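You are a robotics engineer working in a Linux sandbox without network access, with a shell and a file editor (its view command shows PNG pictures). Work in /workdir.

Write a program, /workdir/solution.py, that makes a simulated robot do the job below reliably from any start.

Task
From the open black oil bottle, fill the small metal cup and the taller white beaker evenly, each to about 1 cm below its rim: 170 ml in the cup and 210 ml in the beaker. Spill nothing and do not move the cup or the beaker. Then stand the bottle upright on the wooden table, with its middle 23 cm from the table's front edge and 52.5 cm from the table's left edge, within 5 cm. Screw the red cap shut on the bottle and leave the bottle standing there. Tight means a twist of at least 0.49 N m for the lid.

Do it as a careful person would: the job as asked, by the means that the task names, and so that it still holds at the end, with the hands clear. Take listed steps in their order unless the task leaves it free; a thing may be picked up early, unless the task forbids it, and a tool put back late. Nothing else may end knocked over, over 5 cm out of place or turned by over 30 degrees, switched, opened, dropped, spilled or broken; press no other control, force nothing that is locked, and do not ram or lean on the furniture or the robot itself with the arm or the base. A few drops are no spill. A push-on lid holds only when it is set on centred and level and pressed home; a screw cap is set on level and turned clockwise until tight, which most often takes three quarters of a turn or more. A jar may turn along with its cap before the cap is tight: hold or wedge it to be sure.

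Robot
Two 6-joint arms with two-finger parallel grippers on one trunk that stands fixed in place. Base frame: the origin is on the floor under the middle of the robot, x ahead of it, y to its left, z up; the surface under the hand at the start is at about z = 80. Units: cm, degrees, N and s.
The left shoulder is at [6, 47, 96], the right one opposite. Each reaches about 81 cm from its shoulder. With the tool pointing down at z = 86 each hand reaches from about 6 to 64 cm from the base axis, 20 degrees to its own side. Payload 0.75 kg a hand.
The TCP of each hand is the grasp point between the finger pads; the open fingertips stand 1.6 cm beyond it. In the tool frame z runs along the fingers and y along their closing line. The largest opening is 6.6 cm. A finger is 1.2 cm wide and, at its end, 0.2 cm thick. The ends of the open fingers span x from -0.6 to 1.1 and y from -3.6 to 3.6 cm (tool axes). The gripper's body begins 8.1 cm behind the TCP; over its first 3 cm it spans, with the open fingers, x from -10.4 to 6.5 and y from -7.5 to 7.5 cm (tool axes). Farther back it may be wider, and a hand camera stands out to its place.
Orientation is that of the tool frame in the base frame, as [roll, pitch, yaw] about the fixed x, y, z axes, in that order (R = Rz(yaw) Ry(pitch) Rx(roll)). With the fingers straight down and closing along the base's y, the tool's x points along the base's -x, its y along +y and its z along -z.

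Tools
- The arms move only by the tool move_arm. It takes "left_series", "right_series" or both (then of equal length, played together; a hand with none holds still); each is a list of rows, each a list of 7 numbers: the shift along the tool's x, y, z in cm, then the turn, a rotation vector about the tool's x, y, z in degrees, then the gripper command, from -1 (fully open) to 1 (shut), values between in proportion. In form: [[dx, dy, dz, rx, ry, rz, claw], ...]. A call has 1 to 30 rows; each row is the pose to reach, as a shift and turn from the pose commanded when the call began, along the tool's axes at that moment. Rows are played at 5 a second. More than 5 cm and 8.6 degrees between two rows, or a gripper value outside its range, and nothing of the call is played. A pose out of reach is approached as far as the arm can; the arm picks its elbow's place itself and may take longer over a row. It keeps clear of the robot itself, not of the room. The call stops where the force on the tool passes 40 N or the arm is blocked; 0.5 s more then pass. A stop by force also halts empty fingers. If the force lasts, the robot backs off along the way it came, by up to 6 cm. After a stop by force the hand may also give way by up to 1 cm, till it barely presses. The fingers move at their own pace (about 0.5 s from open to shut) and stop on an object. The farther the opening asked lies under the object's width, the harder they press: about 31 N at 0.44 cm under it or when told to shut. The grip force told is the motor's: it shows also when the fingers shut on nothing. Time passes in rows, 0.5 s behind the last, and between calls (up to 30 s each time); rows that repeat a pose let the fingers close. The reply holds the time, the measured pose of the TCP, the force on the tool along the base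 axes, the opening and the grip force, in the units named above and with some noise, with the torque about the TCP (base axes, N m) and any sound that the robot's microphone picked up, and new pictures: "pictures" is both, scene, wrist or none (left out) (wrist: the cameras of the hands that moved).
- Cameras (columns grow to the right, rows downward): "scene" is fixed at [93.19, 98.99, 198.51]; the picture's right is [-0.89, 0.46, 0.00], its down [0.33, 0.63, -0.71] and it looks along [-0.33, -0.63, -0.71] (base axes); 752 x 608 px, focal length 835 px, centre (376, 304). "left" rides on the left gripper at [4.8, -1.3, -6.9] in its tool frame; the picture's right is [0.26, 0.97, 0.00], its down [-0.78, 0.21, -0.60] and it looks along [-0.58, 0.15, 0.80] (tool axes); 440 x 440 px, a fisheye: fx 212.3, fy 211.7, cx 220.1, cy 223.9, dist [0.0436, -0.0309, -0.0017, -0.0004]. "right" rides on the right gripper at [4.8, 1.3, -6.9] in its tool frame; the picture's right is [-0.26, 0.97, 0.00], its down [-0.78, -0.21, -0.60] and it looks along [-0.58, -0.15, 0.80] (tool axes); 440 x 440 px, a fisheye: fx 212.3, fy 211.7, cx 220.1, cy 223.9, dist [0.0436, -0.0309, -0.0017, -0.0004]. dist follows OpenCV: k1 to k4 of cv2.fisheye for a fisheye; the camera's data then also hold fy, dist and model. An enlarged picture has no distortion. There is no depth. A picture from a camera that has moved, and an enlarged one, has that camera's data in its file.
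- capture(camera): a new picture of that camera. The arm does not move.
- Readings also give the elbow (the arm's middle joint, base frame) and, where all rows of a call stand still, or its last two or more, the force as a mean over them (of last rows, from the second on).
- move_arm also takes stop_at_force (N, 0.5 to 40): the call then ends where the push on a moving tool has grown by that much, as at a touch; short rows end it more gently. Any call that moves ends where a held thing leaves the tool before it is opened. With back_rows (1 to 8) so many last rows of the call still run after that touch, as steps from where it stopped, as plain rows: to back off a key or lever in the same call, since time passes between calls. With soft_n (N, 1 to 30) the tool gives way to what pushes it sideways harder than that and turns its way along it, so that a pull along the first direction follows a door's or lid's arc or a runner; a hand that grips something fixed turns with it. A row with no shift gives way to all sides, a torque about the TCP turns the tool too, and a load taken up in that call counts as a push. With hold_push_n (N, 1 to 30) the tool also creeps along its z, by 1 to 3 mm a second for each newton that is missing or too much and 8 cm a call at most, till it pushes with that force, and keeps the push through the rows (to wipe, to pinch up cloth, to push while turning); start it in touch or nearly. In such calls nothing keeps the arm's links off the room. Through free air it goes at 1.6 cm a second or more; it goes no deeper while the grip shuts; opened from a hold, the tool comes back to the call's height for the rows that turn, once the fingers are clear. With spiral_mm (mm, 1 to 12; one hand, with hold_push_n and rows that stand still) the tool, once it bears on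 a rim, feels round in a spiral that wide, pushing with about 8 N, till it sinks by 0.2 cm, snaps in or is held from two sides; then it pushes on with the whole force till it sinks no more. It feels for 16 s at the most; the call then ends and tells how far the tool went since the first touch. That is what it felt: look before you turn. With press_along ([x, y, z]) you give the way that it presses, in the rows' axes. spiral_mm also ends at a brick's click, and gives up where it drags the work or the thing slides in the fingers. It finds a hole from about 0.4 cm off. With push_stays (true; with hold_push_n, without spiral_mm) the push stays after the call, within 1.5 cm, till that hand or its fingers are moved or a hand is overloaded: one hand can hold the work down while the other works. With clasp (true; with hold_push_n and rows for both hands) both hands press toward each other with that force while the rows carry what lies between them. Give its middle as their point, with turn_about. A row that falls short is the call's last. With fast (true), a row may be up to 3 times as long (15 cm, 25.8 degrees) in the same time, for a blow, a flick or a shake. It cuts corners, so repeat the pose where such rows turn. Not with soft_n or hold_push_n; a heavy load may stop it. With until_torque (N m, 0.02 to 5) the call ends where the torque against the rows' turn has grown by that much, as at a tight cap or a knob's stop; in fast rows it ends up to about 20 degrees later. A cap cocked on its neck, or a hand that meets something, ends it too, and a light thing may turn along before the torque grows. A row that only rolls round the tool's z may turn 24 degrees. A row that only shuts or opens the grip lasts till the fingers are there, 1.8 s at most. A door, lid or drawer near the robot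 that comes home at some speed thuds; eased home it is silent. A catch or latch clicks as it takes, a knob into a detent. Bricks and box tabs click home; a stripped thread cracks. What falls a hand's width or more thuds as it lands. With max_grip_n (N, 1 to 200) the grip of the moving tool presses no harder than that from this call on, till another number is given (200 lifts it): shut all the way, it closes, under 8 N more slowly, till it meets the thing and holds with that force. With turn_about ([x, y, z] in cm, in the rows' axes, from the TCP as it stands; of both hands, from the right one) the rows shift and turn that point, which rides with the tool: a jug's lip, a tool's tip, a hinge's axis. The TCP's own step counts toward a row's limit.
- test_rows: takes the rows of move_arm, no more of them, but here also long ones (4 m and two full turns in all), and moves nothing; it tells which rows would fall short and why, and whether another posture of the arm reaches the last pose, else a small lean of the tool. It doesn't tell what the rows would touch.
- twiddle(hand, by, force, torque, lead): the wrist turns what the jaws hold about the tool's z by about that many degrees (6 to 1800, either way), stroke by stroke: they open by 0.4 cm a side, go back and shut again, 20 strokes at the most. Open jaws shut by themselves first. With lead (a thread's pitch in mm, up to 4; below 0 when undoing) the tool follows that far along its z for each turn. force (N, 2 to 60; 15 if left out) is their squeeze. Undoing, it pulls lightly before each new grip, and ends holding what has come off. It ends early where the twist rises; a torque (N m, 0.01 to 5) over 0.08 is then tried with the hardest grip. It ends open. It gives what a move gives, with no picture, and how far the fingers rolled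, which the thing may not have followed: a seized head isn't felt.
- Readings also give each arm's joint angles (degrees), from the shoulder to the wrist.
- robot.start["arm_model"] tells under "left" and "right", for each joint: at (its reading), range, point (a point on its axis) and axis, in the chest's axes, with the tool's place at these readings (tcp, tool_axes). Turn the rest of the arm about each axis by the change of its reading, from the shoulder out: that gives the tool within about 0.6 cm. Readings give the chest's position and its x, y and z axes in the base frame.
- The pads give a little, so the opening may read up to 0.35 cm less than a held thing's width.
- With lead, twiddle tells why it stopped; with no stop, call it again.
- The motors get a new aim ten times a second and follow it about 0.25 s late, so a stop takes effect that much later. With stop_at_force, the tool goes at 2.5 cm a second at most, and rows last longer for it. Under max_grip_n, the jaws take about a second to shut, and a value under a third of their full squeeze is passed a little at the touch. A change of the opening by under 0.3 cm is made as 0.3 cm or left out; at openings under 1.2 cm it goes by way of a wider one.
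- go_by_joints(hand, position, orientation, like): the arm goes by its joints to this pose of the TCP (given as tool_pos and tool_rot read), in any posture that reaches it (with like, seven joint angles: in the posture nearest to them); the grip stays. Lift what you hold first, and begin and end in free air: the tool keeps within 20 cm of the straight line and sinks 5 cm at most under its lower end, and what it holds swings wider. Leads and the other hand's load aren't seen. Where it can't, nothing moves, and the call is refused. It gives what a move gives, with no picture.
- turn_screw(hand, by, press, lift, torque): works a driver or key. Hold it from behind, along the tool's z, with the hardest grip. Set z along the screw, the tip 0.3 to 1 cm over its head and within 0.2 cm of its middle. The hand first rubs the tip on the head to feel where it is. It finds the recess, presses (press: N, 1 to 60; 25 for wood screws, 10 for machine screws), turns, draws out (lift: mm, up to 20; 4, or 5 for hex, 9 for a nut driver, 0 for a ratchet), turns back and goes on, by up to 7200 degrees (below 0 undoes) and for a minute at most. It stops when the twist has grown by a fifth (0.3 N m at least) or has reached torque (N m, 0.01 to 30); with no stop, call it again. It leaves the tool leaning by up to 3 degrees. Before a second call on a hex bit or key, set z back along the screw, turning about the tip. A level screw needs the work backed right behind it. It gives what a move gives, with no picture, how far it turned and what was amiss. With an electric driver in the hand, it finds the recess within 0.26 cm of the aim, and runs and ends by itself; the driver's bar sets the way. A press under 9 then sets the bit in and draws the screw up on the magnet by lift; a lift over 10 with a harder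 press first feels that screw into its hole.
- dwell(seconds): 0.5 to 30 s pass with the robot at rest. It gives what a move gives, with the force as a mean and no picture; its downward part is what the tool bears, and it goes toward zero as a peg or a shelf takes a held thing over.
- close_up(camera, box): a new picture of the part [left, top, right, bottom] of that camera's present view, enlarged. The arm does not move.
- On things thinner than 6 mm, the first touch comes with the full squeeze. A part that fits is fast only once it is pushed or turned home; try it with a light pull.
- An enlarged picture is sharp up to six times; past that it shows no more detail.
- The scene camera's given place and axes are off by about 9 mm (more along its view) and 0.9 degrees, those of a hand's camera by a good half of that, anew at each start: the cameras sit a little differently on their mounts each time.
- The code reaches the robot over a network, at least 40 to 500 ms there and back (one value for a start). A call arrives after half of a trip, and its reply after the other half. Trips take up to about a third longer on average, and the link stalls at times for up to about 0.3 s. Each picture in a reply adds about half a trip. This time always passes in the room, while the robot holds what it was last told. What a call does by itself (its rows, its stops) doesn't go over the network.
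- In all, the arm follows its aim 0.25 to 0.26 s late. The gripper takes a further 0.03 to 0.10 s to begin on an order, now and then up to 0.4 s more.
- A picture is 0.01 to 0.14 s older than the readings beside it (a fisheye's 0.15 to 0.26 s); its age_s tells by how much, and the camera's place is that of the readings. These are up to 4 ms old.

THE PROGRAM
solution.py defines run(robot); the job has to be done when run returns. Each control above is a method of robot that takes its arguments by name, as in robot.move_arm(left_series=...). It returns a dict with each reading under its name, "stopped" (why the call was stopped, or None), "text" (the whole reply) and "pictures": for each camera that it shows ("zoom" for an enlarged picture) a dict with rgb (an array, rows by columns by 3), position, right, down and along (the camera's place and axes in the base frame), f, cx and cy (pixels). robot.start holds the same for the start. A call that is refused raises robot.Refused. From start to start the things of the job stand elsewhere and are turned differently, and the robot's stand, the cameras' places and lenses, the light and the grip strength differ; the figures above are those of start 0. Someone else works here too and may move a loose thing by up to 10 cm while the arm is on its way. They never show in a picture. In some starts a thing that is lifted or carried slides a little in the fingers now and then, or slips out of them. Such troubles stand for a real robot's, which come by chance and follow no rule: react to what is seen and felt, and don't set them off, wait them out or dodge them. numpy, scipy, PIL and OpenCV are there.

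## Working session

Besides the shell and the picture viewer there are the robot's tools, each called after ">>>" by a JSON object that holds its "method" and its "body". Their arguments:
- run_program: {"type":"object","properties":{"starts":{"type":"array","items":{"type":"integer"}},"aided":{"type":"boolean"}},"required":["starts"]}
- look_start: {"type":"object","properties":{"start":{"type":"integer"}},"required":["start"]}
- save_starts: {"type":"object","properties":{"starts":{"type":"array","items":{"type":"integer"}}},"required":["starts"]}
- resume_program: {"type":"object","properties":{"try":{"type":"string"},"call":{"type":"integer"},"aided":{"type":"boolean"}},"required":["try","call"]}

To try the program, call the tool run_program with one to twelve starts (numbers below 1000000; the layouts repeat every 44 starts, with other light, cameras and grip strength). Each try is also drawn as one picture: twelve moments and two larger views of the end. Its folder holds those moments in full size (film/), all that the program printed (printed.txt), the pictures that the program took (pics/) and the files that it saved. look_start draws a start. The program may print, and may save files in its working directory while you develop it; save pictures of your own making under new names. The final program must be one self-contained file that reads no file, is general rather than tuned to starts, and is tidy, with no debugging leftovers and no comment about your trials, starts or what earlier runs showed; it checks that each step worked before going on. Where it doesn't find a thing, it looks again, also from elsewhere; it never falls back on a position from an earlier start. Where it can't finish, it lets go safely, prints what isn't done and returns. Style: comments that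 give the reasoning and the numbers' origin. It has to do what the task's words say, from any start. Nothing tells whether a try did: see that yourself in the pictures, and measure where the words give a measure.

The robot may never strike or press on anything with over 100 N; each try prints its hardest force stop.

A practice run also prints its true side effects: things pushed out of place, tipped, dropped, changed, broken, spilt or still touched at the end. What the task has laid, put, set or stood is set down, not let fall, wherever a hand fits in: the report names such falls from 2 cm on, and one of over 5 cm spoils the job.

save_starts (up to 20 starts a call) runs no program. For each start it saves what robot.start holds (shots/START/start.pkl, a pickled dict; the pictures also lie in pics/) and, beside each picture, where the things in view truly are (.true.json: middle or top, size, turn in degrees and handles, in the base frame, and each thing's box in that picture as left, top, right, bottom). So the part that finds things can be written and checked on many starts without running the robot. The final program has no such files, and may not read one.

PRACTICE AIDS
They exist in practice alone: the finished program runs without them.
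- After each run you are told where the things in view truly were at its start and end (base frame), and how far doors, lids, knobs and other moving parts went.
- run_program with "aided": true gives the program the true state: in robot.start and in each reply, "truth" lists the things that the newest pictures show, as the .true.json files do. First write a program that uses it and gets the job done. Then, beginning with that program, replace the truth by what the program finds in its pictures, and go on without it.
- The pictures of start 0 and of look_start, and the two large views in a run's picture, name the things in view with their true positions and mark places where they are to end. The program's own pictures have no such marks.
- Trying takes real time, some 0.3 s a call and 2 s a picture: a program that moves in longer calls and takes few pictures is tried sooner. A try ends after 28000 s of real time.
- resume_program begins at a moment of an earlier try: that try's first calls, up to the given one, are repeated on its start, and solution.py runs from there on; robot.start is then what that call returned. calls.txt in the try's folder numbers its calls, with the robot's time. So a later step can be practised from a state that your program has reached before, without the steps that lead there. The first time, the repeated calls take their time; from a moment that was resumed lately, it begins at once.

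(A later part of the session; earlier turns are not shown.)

```bash
cd /workdir && ls && wc -l src/*.py && ls runs | tail -25 && ls runs/040_start551
```

```text
__pycache__
build.sh
dev
exp
final.sh
m.png
pics
runs
shots
solution.py
src
src_w4
src_w5
src_w6
start0
   116 src/a_base.py
   132 src/b_arm.py
    53 src/c_view.py
   161 src/d_shape.py
   153 src/e_fit.py
    79 src/f_things.py
   258 src/g_hand.py
   147 src/h_find.py
   206 src/i_scene.py
   149 src/j_plan.py
   280 src/k_choose.py
   310 src/l_work.py
   192 src/m_pour.py
   226 src/n_cap.py
    57 src/z_run.py
  2519 total
037_start543
037_start544
037_start545
037_start546
037_start547
038_start533
039_start537
039_start544
039_start549
039_start550
039_start551
039_start552
039_start554
039_start557
039_start559
039_start561
039_start562
039_start563
040_start537
040_start538
040_start544
040_start545
040_start547
040_start551
040_start561
calls.txt
ck_first_132.txt
ck_second_209.txt
ck_stood_247.txt
film
film.png
log.txt
moves.txt
pics
printed.txt
solution.py
walls.pkl
```

```bash
cd /workdir && cat src/n_cap.py src/z_run.py
```

```text
# ---------------------------------------------------------------------------------------------
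# Standing the bottle and screwing the cap on
# ---------------------------------------------------------------------------------------------

def fetch_cap(scene):
    """Gets the cap into the left hand, at a pitch with which it can then be screwed on."""
    rig, cap = scene.rig, scene.cap
    check_hold(rig.left)
    if rig.left.held:
        return
    locate(scene, [cap])
    ways = {pitch: reachable(scene, rig.left, cap, cap.T, cap_grasps(pitch), NOBODY)
            for pitch in CAP_PITCHES}
    pitches = sorted((p for p in CAP_PITCHES if ways[p]), key=lambda p: ways[p][0][0] < 0.3)
    if rig.right.touching:      # the bottle stands already
        pitches = [p for p in pitches if len(best_stroke(scene, scene.neck, p, rig.right.balls())) > 4]
    else:
        pitches = [stand.pitch for _, stand in stands(scene, rig.right.grasp, pitches)]
    if not pitches:
        raise Unfinished("the left hand can't both take the cap and screw it on")
    ways = reachable(scene, rig.left, cap, cap.T, cap_grasps(pitches[0]))
    if not ways or ways[0][0] < 0.3 and not rig.right.touching:
        park(scene, rig.right)
        ways = reachable(scene, rig.left, cap, cap.T, cap_grasps(pitches[0]))
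    log('cap', pitches[0], [round(w[0], 2) for w in ways[:4]])  #DBG
    take(scene, rig.left, cap, ways[:6])


def cap_pitch(hand):
    return angle_between(inverse(hand.grasp)[:3, 2], UP) - 90.0


def stand_bottle(scene):
    """Stands the bottle at its goal, with the right hand keeping hold of it. The cap is picked up
    before, while nothing stands in the left hand's way."""
    rig, hand, bottle = scene.rig, scene.rig.right, scene.bottle
    hold_bottle(scene, [])
    fetch_cap(scene)
    park(scene, rig.left)
    options = [stand for _, stand in stands(scene, hand.grasp, [cap_pitch(rig.left)])[:6]]
    if not options:
        raise Unfinished("there is no way to stand the bottle and reach its neck")
    stand = options[travel(scene, hand, [stand.path[0] for stand in options])]
    log('stand', (stand.T[:3, 3] - scene.goal).round(1), azimuth(stand.T[:3, 0]))  #DBG
    go_along(hand, between(hand.joints, stand.path[1]), speed=8.0)
    watch(scene)
    check_grasp(scene, hand)
    set_down(hand, stand.T)
    # Let go, it stands flat on its bottom; taken again, it stays so.
    hand.grip(SHUT, 4)
    st(hand, 'regrip', bottle)  #DBG
    if abs(hand.opening - BODY_WIDTH) > 0.45:
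        release(hand)
        bottle.T = None
        raise Setback("the bottle is not between the fingers")
    T, seen = scene.fit(scene.close_view(scene.view(), bottle, stand.T), bottle, stand.T, 0.6, 2.5)
    log('stood', round(seen.match, 2), round(seen.shown, 2), (T - stand.T)[:2, 3].round(2), round(gap(T, stand.T)[1], 1))  #DBG
    if seen.match > 0.6 and seen.shown > 0.25:
        bottle.T = T
    hand.held, hand.grasp = bottle, inverse(hand.pose) @ bottle.T


def sight_mouth(scene):
    """The middle of the bottle's mouth by the left hand's camera, which in the same picture also
    corrects how the cap lies in the fingers."""
    rig, hand = scene.rig, scene.rig.left
    mouth = pose(None, scene.neck + BOTTLE.height * UP)
    whole = scene.view(hand)
    points = np.concatenate([scene.cap.corners(hand.pose @ hand.grasp), apply(mouth, circle(0.0, 2.6, 8))])
    view = rig.zoom(whole, points, 0.1)
    hide_fingers(view, hand.pose, hand.opening)
    scene.track(hand, view)
    hide_shape(view, CAP, hand.pose @ hand.grasp, 4)
    for spread, shrink in ((0.6, 3), (1.2, 6)):
        node = Node(mouth, (spread, spread, 0.4, 0.5, 0.5, 0))
        seen = Sight(view, Node(view.T), MOUTH, node, 0.01)
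        search([seen], [node], shrink, (9, 9, 5, 5, 3, 3, 2, 2), 800)
        refine([seen], [node])
        log('mouth', round(seen.match, 2), round(seen.shown, 2), (node.T - mouth)[:3, 3].round(2), 'cap', DBG['track'])  #DBG
        if seen.match > 0.6 and seen.shown > 0.5:
            return node.T[:3, 3]
    raise Setback("the left hand doesn't see the bottle's mouth")


def feel_round(hand, middle):
    """Slides the cap on the neck's rim in a widening spiral about a pose that presses lightly. Returns
    whether it dropped in, which it does within 0.1 cm of the axis; the turns lie about that far apart."""
    height = hand.pose[2, 3]
    for turns in np.arange(1.0, 8.0, 1 / 16).reshape(-1, 16):
        path = hand.kin.follow(hand.joints, [shifted(middle, 0.12 * t * heading(360.0 * t)) for t in turns])
        if path:
            hand.drive(path, speed=1.5)
        if hand.pose[2, 3] < height - 0.3:
            log('spiral', turns[0])  #DBG
            return True
    return False


def seat_cap(scene, posture):
    """Sets the cap level on the neck, with the left arm near a posture."""
    hand = scene.rig.left
    start = hand.kin.chain(posture)[2]

    def level_cap(point):
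        """The hand's pose with the cap level and the middle of its lower edge at a point."""
        tool = inverse(hand.grasp)
        return pose(rot_z(azimuth(start[:3, 2]) - azimuth(tool[:3, 2])), point) @ tool

    above = hand.kin.follow(posture, line(start, level_cap(scene.neck + (NECK_TOP + 2.5) * UP)))
    travel(scene, hand, above[-1:] if above else [])
    scene.fix(hand)
    for _ in range(3):
        check_hold(hand)
        for _ in range(3):
            rim = level_cap(sight_mouth(scene) + (NECK_TOP - BOTTLE.height) * UP)
            over, close = shifted(rim, 1.3 * UP), shifted(rim, 0.35 * UP)
            d, a = gap(hand.pose, over)
            hand.settle(over, 0.1)
            if d < 1.0 and a < 3.0:
                break
        for height in (0.95, 0.65):     # short steps in free air teach the joints' friction on the way down
            hand.move(shifted(rim, height * UP), speed=2.0)
        hand.settle(close, 0.08)
        st(hand, f'close {(hand.pose - close)[:3, 3].round(2)}', scene.cap)  #DBG
        on_neck = 0.35 + 0.65 * (NECK_TOP - SEATED)
        sunk = hand.lower(close, 2.4, 0.5)
        st(hand, f'sunk {sunk:.2f} {(hand.pose - close)[:2, 3].round(2)}', scene.cap)  #DBG
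        if sunk < on_neck and feel_round(hand, shifted(close, -(sunk + 0.5) * UP)):
            hand.lower(hand.pose, 2.0, 0.6)
        st(hand, f'sunk at last {close[2, 3] - hand.pose[2, 3]:.2f}', scene.cap)  #DBG
        if close[2, 3] - hand.pose[2, 3] > on_neck:
            return
        hand.move(over, speed=3.0)
        hand.touching = False
    raise Setback("the cap doesn't go onto the neck")


def screw_cap(scene, begin, span, fresh):
    """Turns the cap clockwise until it is tight, in strokes of span degrees; the hand is begin degrees
    into the first. fresh tells that the cap was only just set on.

    The joints' friction makes the turning arm feel too much twist and the holding arm too little, so
    their mean is taken. It stays under 0.3 N m while the cap runs free and then grows by 0.03 a degree,
    up to the 0.6 to 1.0 at which the fingers slip. A single reading may be 0.15 off, so to be well past
    the 0.49 asked the cap is turned until the twist passes 0.8, or the fingers have long been slipping."""
    hand, holder = scene.rig.left, scene.rig.right
    total, strained, at_rest = 0.0, 0.0, []
    axis, seated = (hand.pose @ hand.grasp)[:3, 3], hand.pose
    start, low = turned(seated, begin * UP, axis), 0.0

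    def turn(a, b, down, spin):
        angles = np.linspace(a, b, 2 + int(abs(b - a) / 2.5))[1:]
        poses = [shifted(turned(start, -angle * UP, axis), -down * UP) for angle in angles]
        path = hand.kin.follow(hand.joints, poses)
        return hand.drive(path, spin=spin) if path else "out of reach"

    while total < 900.0:
        at_rest.append(holder.reading("torque")[2])
        steps = np.linspace(begin, span, 1 + math.ceil((span - begin) / 15.0))
        for a, b in zip(steps, steps[1:]):
            stopped = turn(a, b, low + 0.7, 20.0)       # 0.7 cm press the cap down with some 4 N
            total += b - a
            twist = (np.median(at_rest) - holder.reading("torque")[2] + hand.reading("torque")[2]) / 2
            if twist > 0.45:
                strained += b - a
            elif twist < 0.25:
                at_rest.append(holder.reading("torque")[2])
                strained = max(0.0, strained - (b - a)) if a else strained
            DBG.setdefault('tw', []).append(f'{total:.0f}:{twist:.2f}({holder.reading("torque")[2]}/{hand.reading("torque")[2]}/{hand.opening})')  #DBG
            # On a cap that turns no more, the fingers walk off over its edge.
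            ended = strained >= 25.0 and (twist > 0.8 or stopped or hand.opening < CAP_WIDTH - 0.2)
            if ended or twist > 0.95 or strained >= 70.0:
                st(hand, ' '.join(DBG.pop('tw')), scene.cap)  #DBG
                if fresh and not low:       # the thread takes three quarters of a turn
                    turn(b, begin, 0.0, 20.0)
                    hand.move(shifted(seated, 3.0 * UP), speed=3.0)
                    hand.touching = False
                    raise Setback("the cap sits cocked on the neck")
                return
            if stopped:
                break
        st(hand, ' '.join(DBG.pop('tw')), scene.cap)  #DBG
        # Off the table the fingers can hold the cap 0.3 cm lower, and it sinks 0.4 cm a turn.
        begin, low = 0.0, 0.3 + 0.4 * min(total / 360.0, 1.0)
        hand.grip(-0.8, 2)
        turn(b, 0.0, low, 35.0)
        hand.settle(shifted(start, -low * UP), 0.15, 4)
        if gap(hand.pose, shifted(start, -low * UP))[0] > 0.7:
            raise Setback("the left arm can't follow the cap round")
        hand.grip(SHUT, 3)
        if abs(hand.opening - CAP_WIDTH) > 0.45:
            raise Setback("the cap is not between the fingers")
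    raise Setback("the cap turns without getting tight")


def close_bottle(scene):
    """Screws the cap on, whether it lies on the table, is in the hand or sits loose on the neck."""
    hand, cap, right = scene.rig.left, scene.cap, scene.rig.right
    holder = body_balls(right.kin, right.joints, BODY_WIDTH)
    check_hold(hand)
    if not hand.held:
        locate(scene, [cap])
    if fresh := hand.held or not scene.capped:
        fetch_cap(scene)
    strokes = {pitch: best_stroke(scene, scene.neck, pitch, holder)
               for pitch in ([cap_pitch(hand)] if fresh else CAP_PITCHES)}
    pitch, stroke = max(strokes.items(), key=lambda item: len(item[1]))
    log('stroke', len(stroke), pitch)  #DBG
    if len(stroke) < 4:
        raise Unfinished("the left hand has no room to turn the cap")
    # The hand comes in where the elbow is well bent, since a stretched arm moves coarsely.
    first = int(np.argmax([min(q[2], BENT_ELBOW + 20.0) for q in stroke[:-3]]))
    try:
        if fresh:
            seat_cap(scene, stroke[first])
        else:
            grasp = Grasp(azimuth(hand.kin.chain(stroke[first])[2][:3, 2]), pitch, CAP_HOLD, CAP_WIDTH)
            take(scene, hand, cap, reachable(scene, hand, cap, cap.T, [grasp], holder), lift=False)
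            hand.touching = True
        screw_cap(scene, 7.5 * first, 7.5 * (len(stroke) - 1), fresh)
    finally:
        if hand.touching:
            cap.T, scene.cap_tried = pose(None, scene.neck + SEATED * UP), True
            release(hand, 3.0 * hand.pose[:3, 2] - 3.0 * UP)


# ---------------------------------------------------------------------------------------------
# The job
# ---------------------------------------------------------------------------------------------

def free_hand(scene, hand):
    """Sets down or lets go of what a hand holds, and takes the hand out of the way."""
    check_hold(hand)
    if hand.held and not hand.touching:
        put_down(scene, hand, scene.goal if hand.held is scene.bottle else hand.held.place)
    elif hand.touching or hand.claw != OPEN:
        release(hand)
    park(scene, hand)


def faults(scene):
    """What the last readings of the levels and a last look at the table show to be amiss."""
    scene.update()
    found = [f"the {vessel.name} holds about {vessel.filled:.0f} ml instead of {vessel.wanted:.0f}"
             for vessel in (scene.cup, scene.beaker) if abs(vessel.filled - vessel.wanted) > 15.0]
    if scene.bottle not in scene.standing() or np.linalg.norm(scene.bottle.place - scene.goal) > 5.0:
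        found.append("the bottle is not seen standing at its place")
    if not scene.capped:
        found.append("the cap is not seen on the bottle")
    return found


def run(robot):
    scene, undone = Scene(Rig(robot)), []
    dbg_begin(scene)  #DBG
    try:
        survey(scene)
        report(scene)  #DBG
        attempt(locate, scene, [scene.cup, scene.beaker])
        first, second = pouring_order(scene)
        attempt(fill, scene, first, [second])
        save(scene, 'first')  #DBG
        attempt(fill, scene, second, [])
        save(scene, 'second')  #DBG
        attempt(stand_bottle, scene)
        save(scene, 'stood')  #DBG
        attempt(close_bottle, scene)
    except (Unfinished, robot.Refused) as why:
        undone.append(f"{why}; the job ended there")
        log('UNFINISHED', why)  #DBG
    if scene.table is not None:
        for hand in (scene.rig.left, scene.rig.right):      # the right one steadies the bottle to the last
            try:
                attempt(free_hand, scene, hand)
            except (Unfinished, robot.Refused) as why:
                undone.append(f"the {hand.side} hand is not clear: {why}")
        undone += faults(scene)
        measure(scene)  #DBG
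    for fault in undone:
        print(f"Not done: {fault}.")
    if not undone:
        print("Cup and beaker are filled, and the bottle stands at its place with the cap tight.")
    log('END', undone)  #DBG
```

```bash
cd /workdir && cat src/a_base.py src/b_arm.py src/c_view.py src/f_things.py
```

```text
import contextlib
import copy
import itertools
import math

import cv2
import numpy as np
from scipy import ndimage
from scipy.optimize import least_squares
from scipy.sparse.csgraph import dijkstra
from scipy.spatial.distance import cdist
from scipy.spatial.transform import Rotation

UP = np.array([0.0, 0.0, 1.0])


class Unfinished(Exception):
    """A step can't be done; the text says why."""


class Setback(Exception):
    """Something is not as planned; the step may be planned and tried anew."""


# ---------------------------------------------------------------------------------------------
# Geometry. A pose is a 4 x 4 matrix; lengths are in cm and angles in degrees.
# ---------------------------------------------------------------------------------------------

def unit(v):
    v = np.asarray(v, float)
    return v / np.linalg.norm(v, axis=-1, keepdims=True)


def rot_y(a):
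    c, s = math.cos(math.radians(a)), math.sin(math.radians(a))
    return np.array([[c, 0.0, s], [0.0, 1.0, 0.0], [-s, 0.0, c]])


def rot_z(a):
    c, s = math.cos(math.radians(a)), math.sin(math.radians(a))
    return np.array([[c, -s, 0.0], [s, c, 0.0], [0.0, 0.0, 1.0]])


def rot_vec(v):
    return cv2.Rodrigues(np.radians(np.asarray(v, float)))[0]


def vec_of(R):
    return Rotation.from_matrix(R).as_rotvec(degrees=True)


def heading(a):
    return rot_z(a)[:, 0]


def azimuth(v):
    return math.degrees(math.atan2(v[1], v[0]))


def wrap(a, period=360.0):
    return (a + period / 2) % period - period / 2


def angle_between(a, b):
    return math.degrees(math.acos(np.clip(unit(a) @ unit(b), -1.0, 1.0)))


def pose(R=None, p=(0.0, 0.0, 0.0)):
    T = np.eye(4)
    if R is not None:
        T[:3, :3] = R
    T[:3, 3] = p
    return T


def inverse(T):
    return pose(T[:3, :3].T, -T[:3, :3].T @ T[:3, 3])


def apply(T, points):
    return np.asarray(points, float) @ T[:3, :3].T + T[:3, 3]


def shifted(T, d):
    return pose(T[:3, :3], T[:3, 3] + d)


def turned(T, v, about):
    """T turned by the rotation vector v (base axes) about a point."""
    R = rot_vec(v)
    return pose(R @ T[:3, :3], about + R @ (T[:3, 3] - about))


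def gap(A, B):
    """Distance and angle between two poses."""
    cos = (np.trace(A[:3, :3].T @ B[:3, :3]) - 1) / 2
    return np.linalg.norm(A[:3, 3] - B[:3, 3]), math.degrees(math.acos(np.clip(cos, -1, 1)))


def blend(A, B, t):
    R = A[:3, :3] @ rot_vec(t * vec_of(A[:3, :3].T @ B[:3, :3]))
    return pose(R, (1 - t) * A[:3, 3] + t * B[:3, 3])


def line(A, B, step=2.5, turn=5.0):
    """Poses from just after A up to B, evenly spaced."""
    d, a = gap(A, B)
    n = max(1, math.ceil(max(d / step, a / turn)))
    return [blend(A, B, (i + 1) / n) for i in range(n)]


def tool_axes(az, pitch):
    """Fingers toward azimuth az and pitched down by pitch, with the hand's camera below them."""
    return rot_z(az) @ rot_y(90.0 + pitch)


# ---------------------------------------------------------------------------------------------
# The arms
# ---------------------------------------------------------------------------------------------

JOINTS = [0, 1, 3, 4, 5, 6]     # the third of the seven joints in the readings is a dummy
OPEN, SHUT = -1.0, 1.0
FULL_OPENING = 6.6
# Half width of each joint's friction band, unloaded: it stays put until its command is this far off.
FRICTION = np.array([0.16, 0.25, 0.42, 0.15, 0.25, 0.17])
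# The shoulder's burden is the torque of gravity on it, in degrees of sag. Lifting a bottle at growing
# reach shows that its motor lifts freely up to this burden, slowly at 0.1 more and not at all at 0.2 more.
EASY_BURDEN = 2.25


class Kinematics:
    """Closed-form model of one arm (waist, shoulder, elbow, three wrist axes through a point)."""

    def __init__(self, start, side):
        m = start["arm_model"][side]
        chest = np.array(start["chest position"])
        pts = np.array(m["point"]) + chest
        self.sign = m["axis"][0][2]                     # the left arm's readings are mirrored
        self.shoulder = pts[1]
        self.upper = np.linalg.norm(pts[3] - pts[1])
        self.fore = np.linalg.norm(pts[5] - pts[3])
        self.hand = np.linalg.norm(np.array(m["tcp"]) + chest - pts[5])
        upper = rot_z(-self.sign * m["at"][0]) @ (pts[3] - pts[1])
        self.bend = math.degrees(math.atan2(upper[0], upper[2])) - m["at"][1]
        self.low, self.high = np.array(m["range"])[JOINTS].T

    def moved(self, offset, shift):
        """This arm with its joints' zeros off by offset and its base by shift."""
        kin = copy.copy(self)
        kin.shoulder, kin.low, kin.high = self.shoulder + shift, self.low + offset, self.high + offset
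        return kin

    def chain(self, q):
        """Elbow, wrist and tool pose at the joint angles q."""
        waist = rot_z(self.sign * q[0])
        elbow = self.shoulder + self.upper * (waist @ rot_y(q[1] + self.bend))[:, 2]
        fore = waist @ rot_y(q[1] + q[2])
        wrist = elbow + self.fore * fore[:, 2]
        R = fore @ rot_z(self.sign * q[3]) @ rot_y(q[4]) @ rot_z(self.sign * q[5])
        return elbow, wrist, pose(R, wrist + self.hand * R[:, 2])

    def solve(self, T):
        """Both wrist solutions for a pose, elbow up; joint ranges are not applied."""
        w = T[:3, 3] - self.hand * T[:3, 2] - self.shoulder
        d = math.sqrt(w @ w)
        if not 12.0 < d < self.upper + self.fore - 0.05:
            return []
        az = azimuth(w)
        lean = math.degrees(math.atan2(math.hypot(w[0], w[1]), w[2]))
        a = math.degrees(math.acos((self.upper ** 2 + d * d - self.fore ** 2) / (2 * self.upper * d)))
        b = math.degrees(math.acos((self.fore ** 2 + d * d - self.upper ** 2) / (2 * self.fore * d)))
        q1 = lean - a - self.bend
        M = (rot_z(az) @ rot_y(lean + b)).T @ T[:3, :3]
        pitch = math.degrees(math.acos(max(-1.0, min(1.0, M[2, 2]))))
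        r1 = math.degrees(math.atan2(M[1, 2], M[0, 2]))
        r2 = math.degrees(math.atan2(M[2, 1], -M[2, 0]))
        s = self.sign
        return [np.array([s * az, q1, lean + b - q1, wrap(s * (r1 + f)), k * pitch, wrap(s * (r2 + f))])
                for k, f in ((1, 0.0), (-1, 180.0))]

    def sag(self, q, load):
        """How far the joints' commands must lie beyond q to bear the arm and a load (kg). The factors
        (degrees per cm of lever) come from comparing commands with readings in free air."""
        elbow, wrist, T = self.chain(q)
        upper, fore, hand = np.diff([self.shoulder, elbow, wrist, T[:3, 3]], axis=0) @ heading(self.sign * q[0])
        forearm = rot_z(self.sign * q[0]) @ rot_y(q[1] + q[2])
        droop = (0.4 + load) * np.array([T[1, 2], -T[0, 2], 0.0])
        return np.array([
            0.0, -0.1 - 0.035 * upper - 0.021 * fore - 0.008 * hand - 0.017 * load * (upper + fore + hand),
            -0.013 * fore - 0.005 * hand - 0.008 * load * (fore + hand),
            self.sign * forearm[:, 2] @ droop, (forearm @ rot_z(self.sign * q[3]))[:, 1] @ droop, 0.0])

    def burden(self, q, load):
        return -self.sag(q, load)[1]

    def margin(self, q):
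        """Degrees to the nearest joint stop, to the stretched elbow or to the straight wrist."""
        return min((q - self.low).min(), (self.high - q).min(), q[2] - self.bend - 8.0,
                   abs(q[4]) - 8.0)

    def follow(self, q, poses):
        """Joint angles along a path of poses that begins near q, or None where it breaks."""
        out = []
        for T in poses:
            near = [s for s in self.solve(T) if s[4] * q[4] > 0]
            if not near:
                return None
            nxt = q + wrap(near[0] - q)
            if np.abs(nxt - q).max() > 45.0:
                return None
            out.append(nxt)
            q = nxt
        return out


# One sigma of the six joint offsets (degrees), and of the arm's place in the scene camera's frame (cm).
ERROR_SPREAD = np.array([1.2, 1.2, 1.2, 2.5, 1.5, 2.5, 1.5, 1.5, 0.6])

# The gripper as balls (x, y, z, radius in tool axes): wrist and motor, the fingers' rails, the
# camera, and the block opposite the camera. Their bounds are those given for the gripper's body.
GRIPPER_BALLS = np.array(
    [[0, 0, -20, 4.5], [0, 0, -16, 4.2], [0, 0, -12, 4.0]]
    + [[x, y, -9.6, 2.2] for x in (-1.5, 1.5) for y in (-5.6, -2.8, 0.0, 2.8, 5.6)]
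    + [[4.6, 0, -8.8, 2.4], [4.2, 0, -12, 2.4], [-5, 0, -12, 3.0], [-7.8, 0, -10.5, 3.2], [-8.2, 0, -13.5, 3.2]])
# One finger, with y from its pad.
FINGER_BALLS = np.array([[0.3, 0.2, 1.1, 0.6], [0.3, 0.45, -0.3, 0.8], [0.2, 0.9, -2.0, 1.2],
                         [0.9, 1.6, -4.3, 1.6], [-0.9, 1.5, -4.5, 1.5], [1.0, 1.8, -6.5, 1.9],
                         [-1.0, 1.8, -6.5, 1.9]])


def hand_balls(opening):
    finger = FINGER_BALLS + [0, opening / 2, 0, 0]
    return np.concatenate([GRIPPER_BALLS, finger, finger * [1, -1, 1, 1]])


def placed(T, balls):
    return np.column_stack([apply(T, balls[:, :3]), balls[:, 3]])


def body_balls(kin, q, opening):
    """The whole arm as balls in the base frame: five each for upper arm and forearm, then the hand."""
    elbow, wrist, T = kin.chain(q)
    t = np.linspace(0.0, 0.8, 5)[:, None]
    links = np.concatenate([kin.shoulder + t * (elbow - kin.shoulder), elbow + t * (wrist - elbow)])
    return np.concatenate([np.column_stack([links, [5.5, 5, 5, 5, 5.5, 6, 5.5, 4.5, 4.5, 4.5]]),
                           placed(T, hand_balls(opening))])


# ---------------------------------------------------------------------------------------------
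# Pictures
# ---------------------------------------------------------------------------------------------

class View:
    """A picture with its camera. T is the camera's pose (x right, y down, z along the view)."""

    def __init__(self, data, camera):
        self.camera = camera
        self.rgb = np.asarray(data["rgb"])
        self.f = np.array([data["f"], data.get("fy", data["f"])], float)
        self.c = np.array([data["cx"], data["cy"]], float) - 0.5    # pixel middles are whole numbers
        self.dist = np.asarray(data["dist"]) if data.get("model") == "fisheye" else None
        u, _, vt = np.linalg.svd(np.array([data["right"], data["down"], data["along"]], float).T)
        self.given = pose(u @ vt, data["position"])
        self.T = self.given
        self.pixels = self.rgb.astype(np.float32)
        self.hidden = np.zeros(self.rgb.shape[:2], np.uint8)
        if self.dist is not None:       # a fisheye's picture is round
            self.hidden[:] = 1
            cv2.circle(self.hidden, tuple(int(v) for v in self.c), int(1.06 * self.f[0]), 0, -1)
        self.maps = {}
        # The weakest edge that counts: a few times what the picture's grain alone gives.
        slope = ndimage.gaussian_filter(self.pixels.mean(2), 1.2, order=(0, 1))
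        self.grain = max(1.0, 4.0 * float(np.percentile(np.abs(slope), 40)))

    def copy(self):
        """The same picture with its own mask of what is hidden."""
        view = copy.copy(self)
        view.hidden, view.maps = self.hidden.copy(), {}
        return view

    def usable(self, uv):
        """Whether these pixels lie in the picture and nothing known hides them."""
        h, w = self.hidden.shape
        u, v = np.rint(uv[..., 0]).astype(int), np.rint(uv[..., 1]).astype(int)
        inside = (u >= 3) & (u < w - 3) & (v >= 3) & (v < h - 3)
        return inside & (self.hidden[np.clip(v, 0, h - 1), np.clip(u, 0, w - 1)] == 0)

    def warp(self, t):
        k, s = self.dist, t * t
        return t * (1 + s * (k[0] + s * (k[1] + s * (k[2] + s * k[3]))))

    def project(self, points, T=None):
        T = self.T if T is None else T
        p = (np.asarray(points, float) - T[:3, 3]) @ T[:3, :3]
        if self.dist is None:
            return self.c + self.f * p[..., :2] / np.maximum(p[..., 2:], 1e-3)
        r = np.maximum(np.linalg.norm(p[..., :2], axis=-1, keepdims=True), 1e-9)
        t = np.arctan2(r, p[..., 2:])
        return self.c + self.f * p[..., :2] / r * (self.warp(np.minimum(t, 1.4)) + np.maximum(t - 1.4, 0))


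# ---------------------------------------------------------------------------------------------
# The things of the job. Their measures were taken from enlarged pictures from many sides.
# ---------------------------------------------------------------------------------------------

TABLE_Z = 80.0
TABLE_DEPTH, TABLE_WIDTH = 60.0, 105.0
TABLE = Slab(TABLE_DEPTH - 0.3, TABLE_WIDTH - 0.35, 3.95, WOOD)     # its edges are rounded
CUP = Shape([circle(0.0, 2.78), circle(7.5, 3.28)], COLOUR, rim=3.15)
BEAKER = Shape([circle(0.0, 3.0), circle(9.0, 3.39)], COLOUR, rim=3.19)
CAP = Shape([circle(0.0, 1.96), circle(1.8, 1.93), circle(2.15, 1.84)], REDNESS)
# In the hand the cap's top may glare white, and what lies behind it may be of any colour.
HELD_CAP = Shape(CAP.rings, np.concatenate([REDNESS, COLOUR[1:]]))
BOTTLE = Shape([box_ring(*row) for row in (
    (0.0, 5.2, 2.15, 1.4), (0.3, 5.65, 2.65, 2.0), (1.0, 5.83, 2.72, 1.8), (15.0, 5.8, 2.75, 1.95),
    (15.7, 5.5, 2.66, 2.0), (16.4, 4.9, 2.2, 1.35), (17.1, 4.16, 1.95, 1.3), (17.8, 3.4, 2.1, 1.5),
    (18.5, 2.7, 2.25, 1.95), (19.1, 2.1, 2.05, 1.9), (19.6, 1.67, 1.67, 1.67),
    (21.04, 1.67, 1.67, 1.67))], GREY)

MOUTH = Shape([circle(-0.02, 1.66), circle(0.0, 1.66)], GREY)      # the bottle's black opening

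FULL_WEIGHT = 0.6       # kg, by the sag of the arm that holds the bottle
OIL_DENSITY = 0.00087   # kg per ml

# The neck ends 1.25 cm above its dark wall: there the cap bears, and there the oil begins to fall.
NECK_TOP = 22.3
SEATED = 20.75          # height of the cap's lower edge on the bottle, before it is turned
BOTTLE_BOXES = np.array([[5.83, 2.75, 15.7], [4.9, 2.4, 17.2], [3.4, 2.2, 19.2], [1.7, 1.7, NECK_TOP]])
BOTTLE_BALLS = np.array(
    [[x, 0, z, 2.85] for x in (-3, 0, 3) for z in (2.9, 5.9, 8.9, 11.9, 14.2)]
    + [[0, 0, 17.0, 2.4], [0, 0, 19.2, 1.8]]
    + [[*p, 0.0] for p in (*circle(NECK_TOP, 1.67, 8), *box_ring(0.0, 5.6, 2.55, 1.8, 2))])
CAP_BALLS = np.array([[*p, 0.0] for p in circle(0.0, 1.96, 8)] + [[0, 0, 1.1, 1.1]])

# One finger as the hand's camera sees it (tool axes, y from its pad): the two corners of the tip,
# and points far back on the inner and the outer ridge.
FINGER = np.array([[0.86, 0.05, 1.71], [-0.13, 0.0, 1.57], [-2.71, 0.72, -5.64], [2.13, 2.93, -4.68]])
# The bulge of its root, which hides more of the picture.
FINGER_ROOT = np.array([[x, y, z] for x, z in ((1.9, -3.6), (2.8, -4.6), (2.9, -6.0), (2.0, -8.5),
                                                (-2.7, -6.3), (-2.2, -8.5)) for y in (0.7, 3.0)])


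def finger_edges(opening):
    edges = []
    for side in (1, -1):
        a, b, c, d = (FINGER + [0, opening / 2, 0]) * [1, side, 1]
        inner = (a + b + c + d) / 4
        edges += [(a, b, inner), (b, c, inner), (a, d, inner)]
    return Segments(edges, GREY)


def hide_solid(view, points, grow=3):
    """Marks what a convex solid (base-frame corners) covers in a picture."""
    i, j = np.triu_indices(len(points), 1)
    t = np.linspace(0.0, 1.0, 7)[:, None, None]
    cloud = (points[i] * (1 - t) + points[j] * t).reshape(-1, 3)
    ahead = unit(cloud - view.T[:3, 3]) @ view.T[:3, 2] > 0.2
    if ahead.sum() > 2:
        hull = cv2.convexHull(np.clip(view.project(cloud[ahead]), -3000, 3000).astype(np.int32))
        cv2.fillConvexPoly(view.hidden, hull, 1)
        cv2.polylines(view.hidden, [hull], True, 1, 2 * grow + 1)
        view.maps.clear()


def hide_shape(view, shape, T, grow=2):
    for rings in zip(shape.rings, shape.rings[1:]):
        points = apply(T, np.concatenate(rings))
        if (unit(points - view.T[:3, 3]) @ view.T[:3, 2]).max() > 0.3:
            hull = cv2.convexHull(np.clip(view.project(points), -3000, 3000).astype(np.int32))
            cv2.fillConvexPoly(view.hidden, hull, 1)
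            cv2.polylines(view.hidden, [hull], True, 1, 2 * grow + 1)
    view.maps.clear()


def hide_fingers(view, tool, opening):
    for side in (1, -1):
        for part in (np.concatenate([FINGER, FINGER[3:] * [1, 0.25, 1]]), FINGER_ROOT):
            hide_solid(view, apply(tool, (part + [0, opening / 2, 0]) * [1, side, 1]))
```

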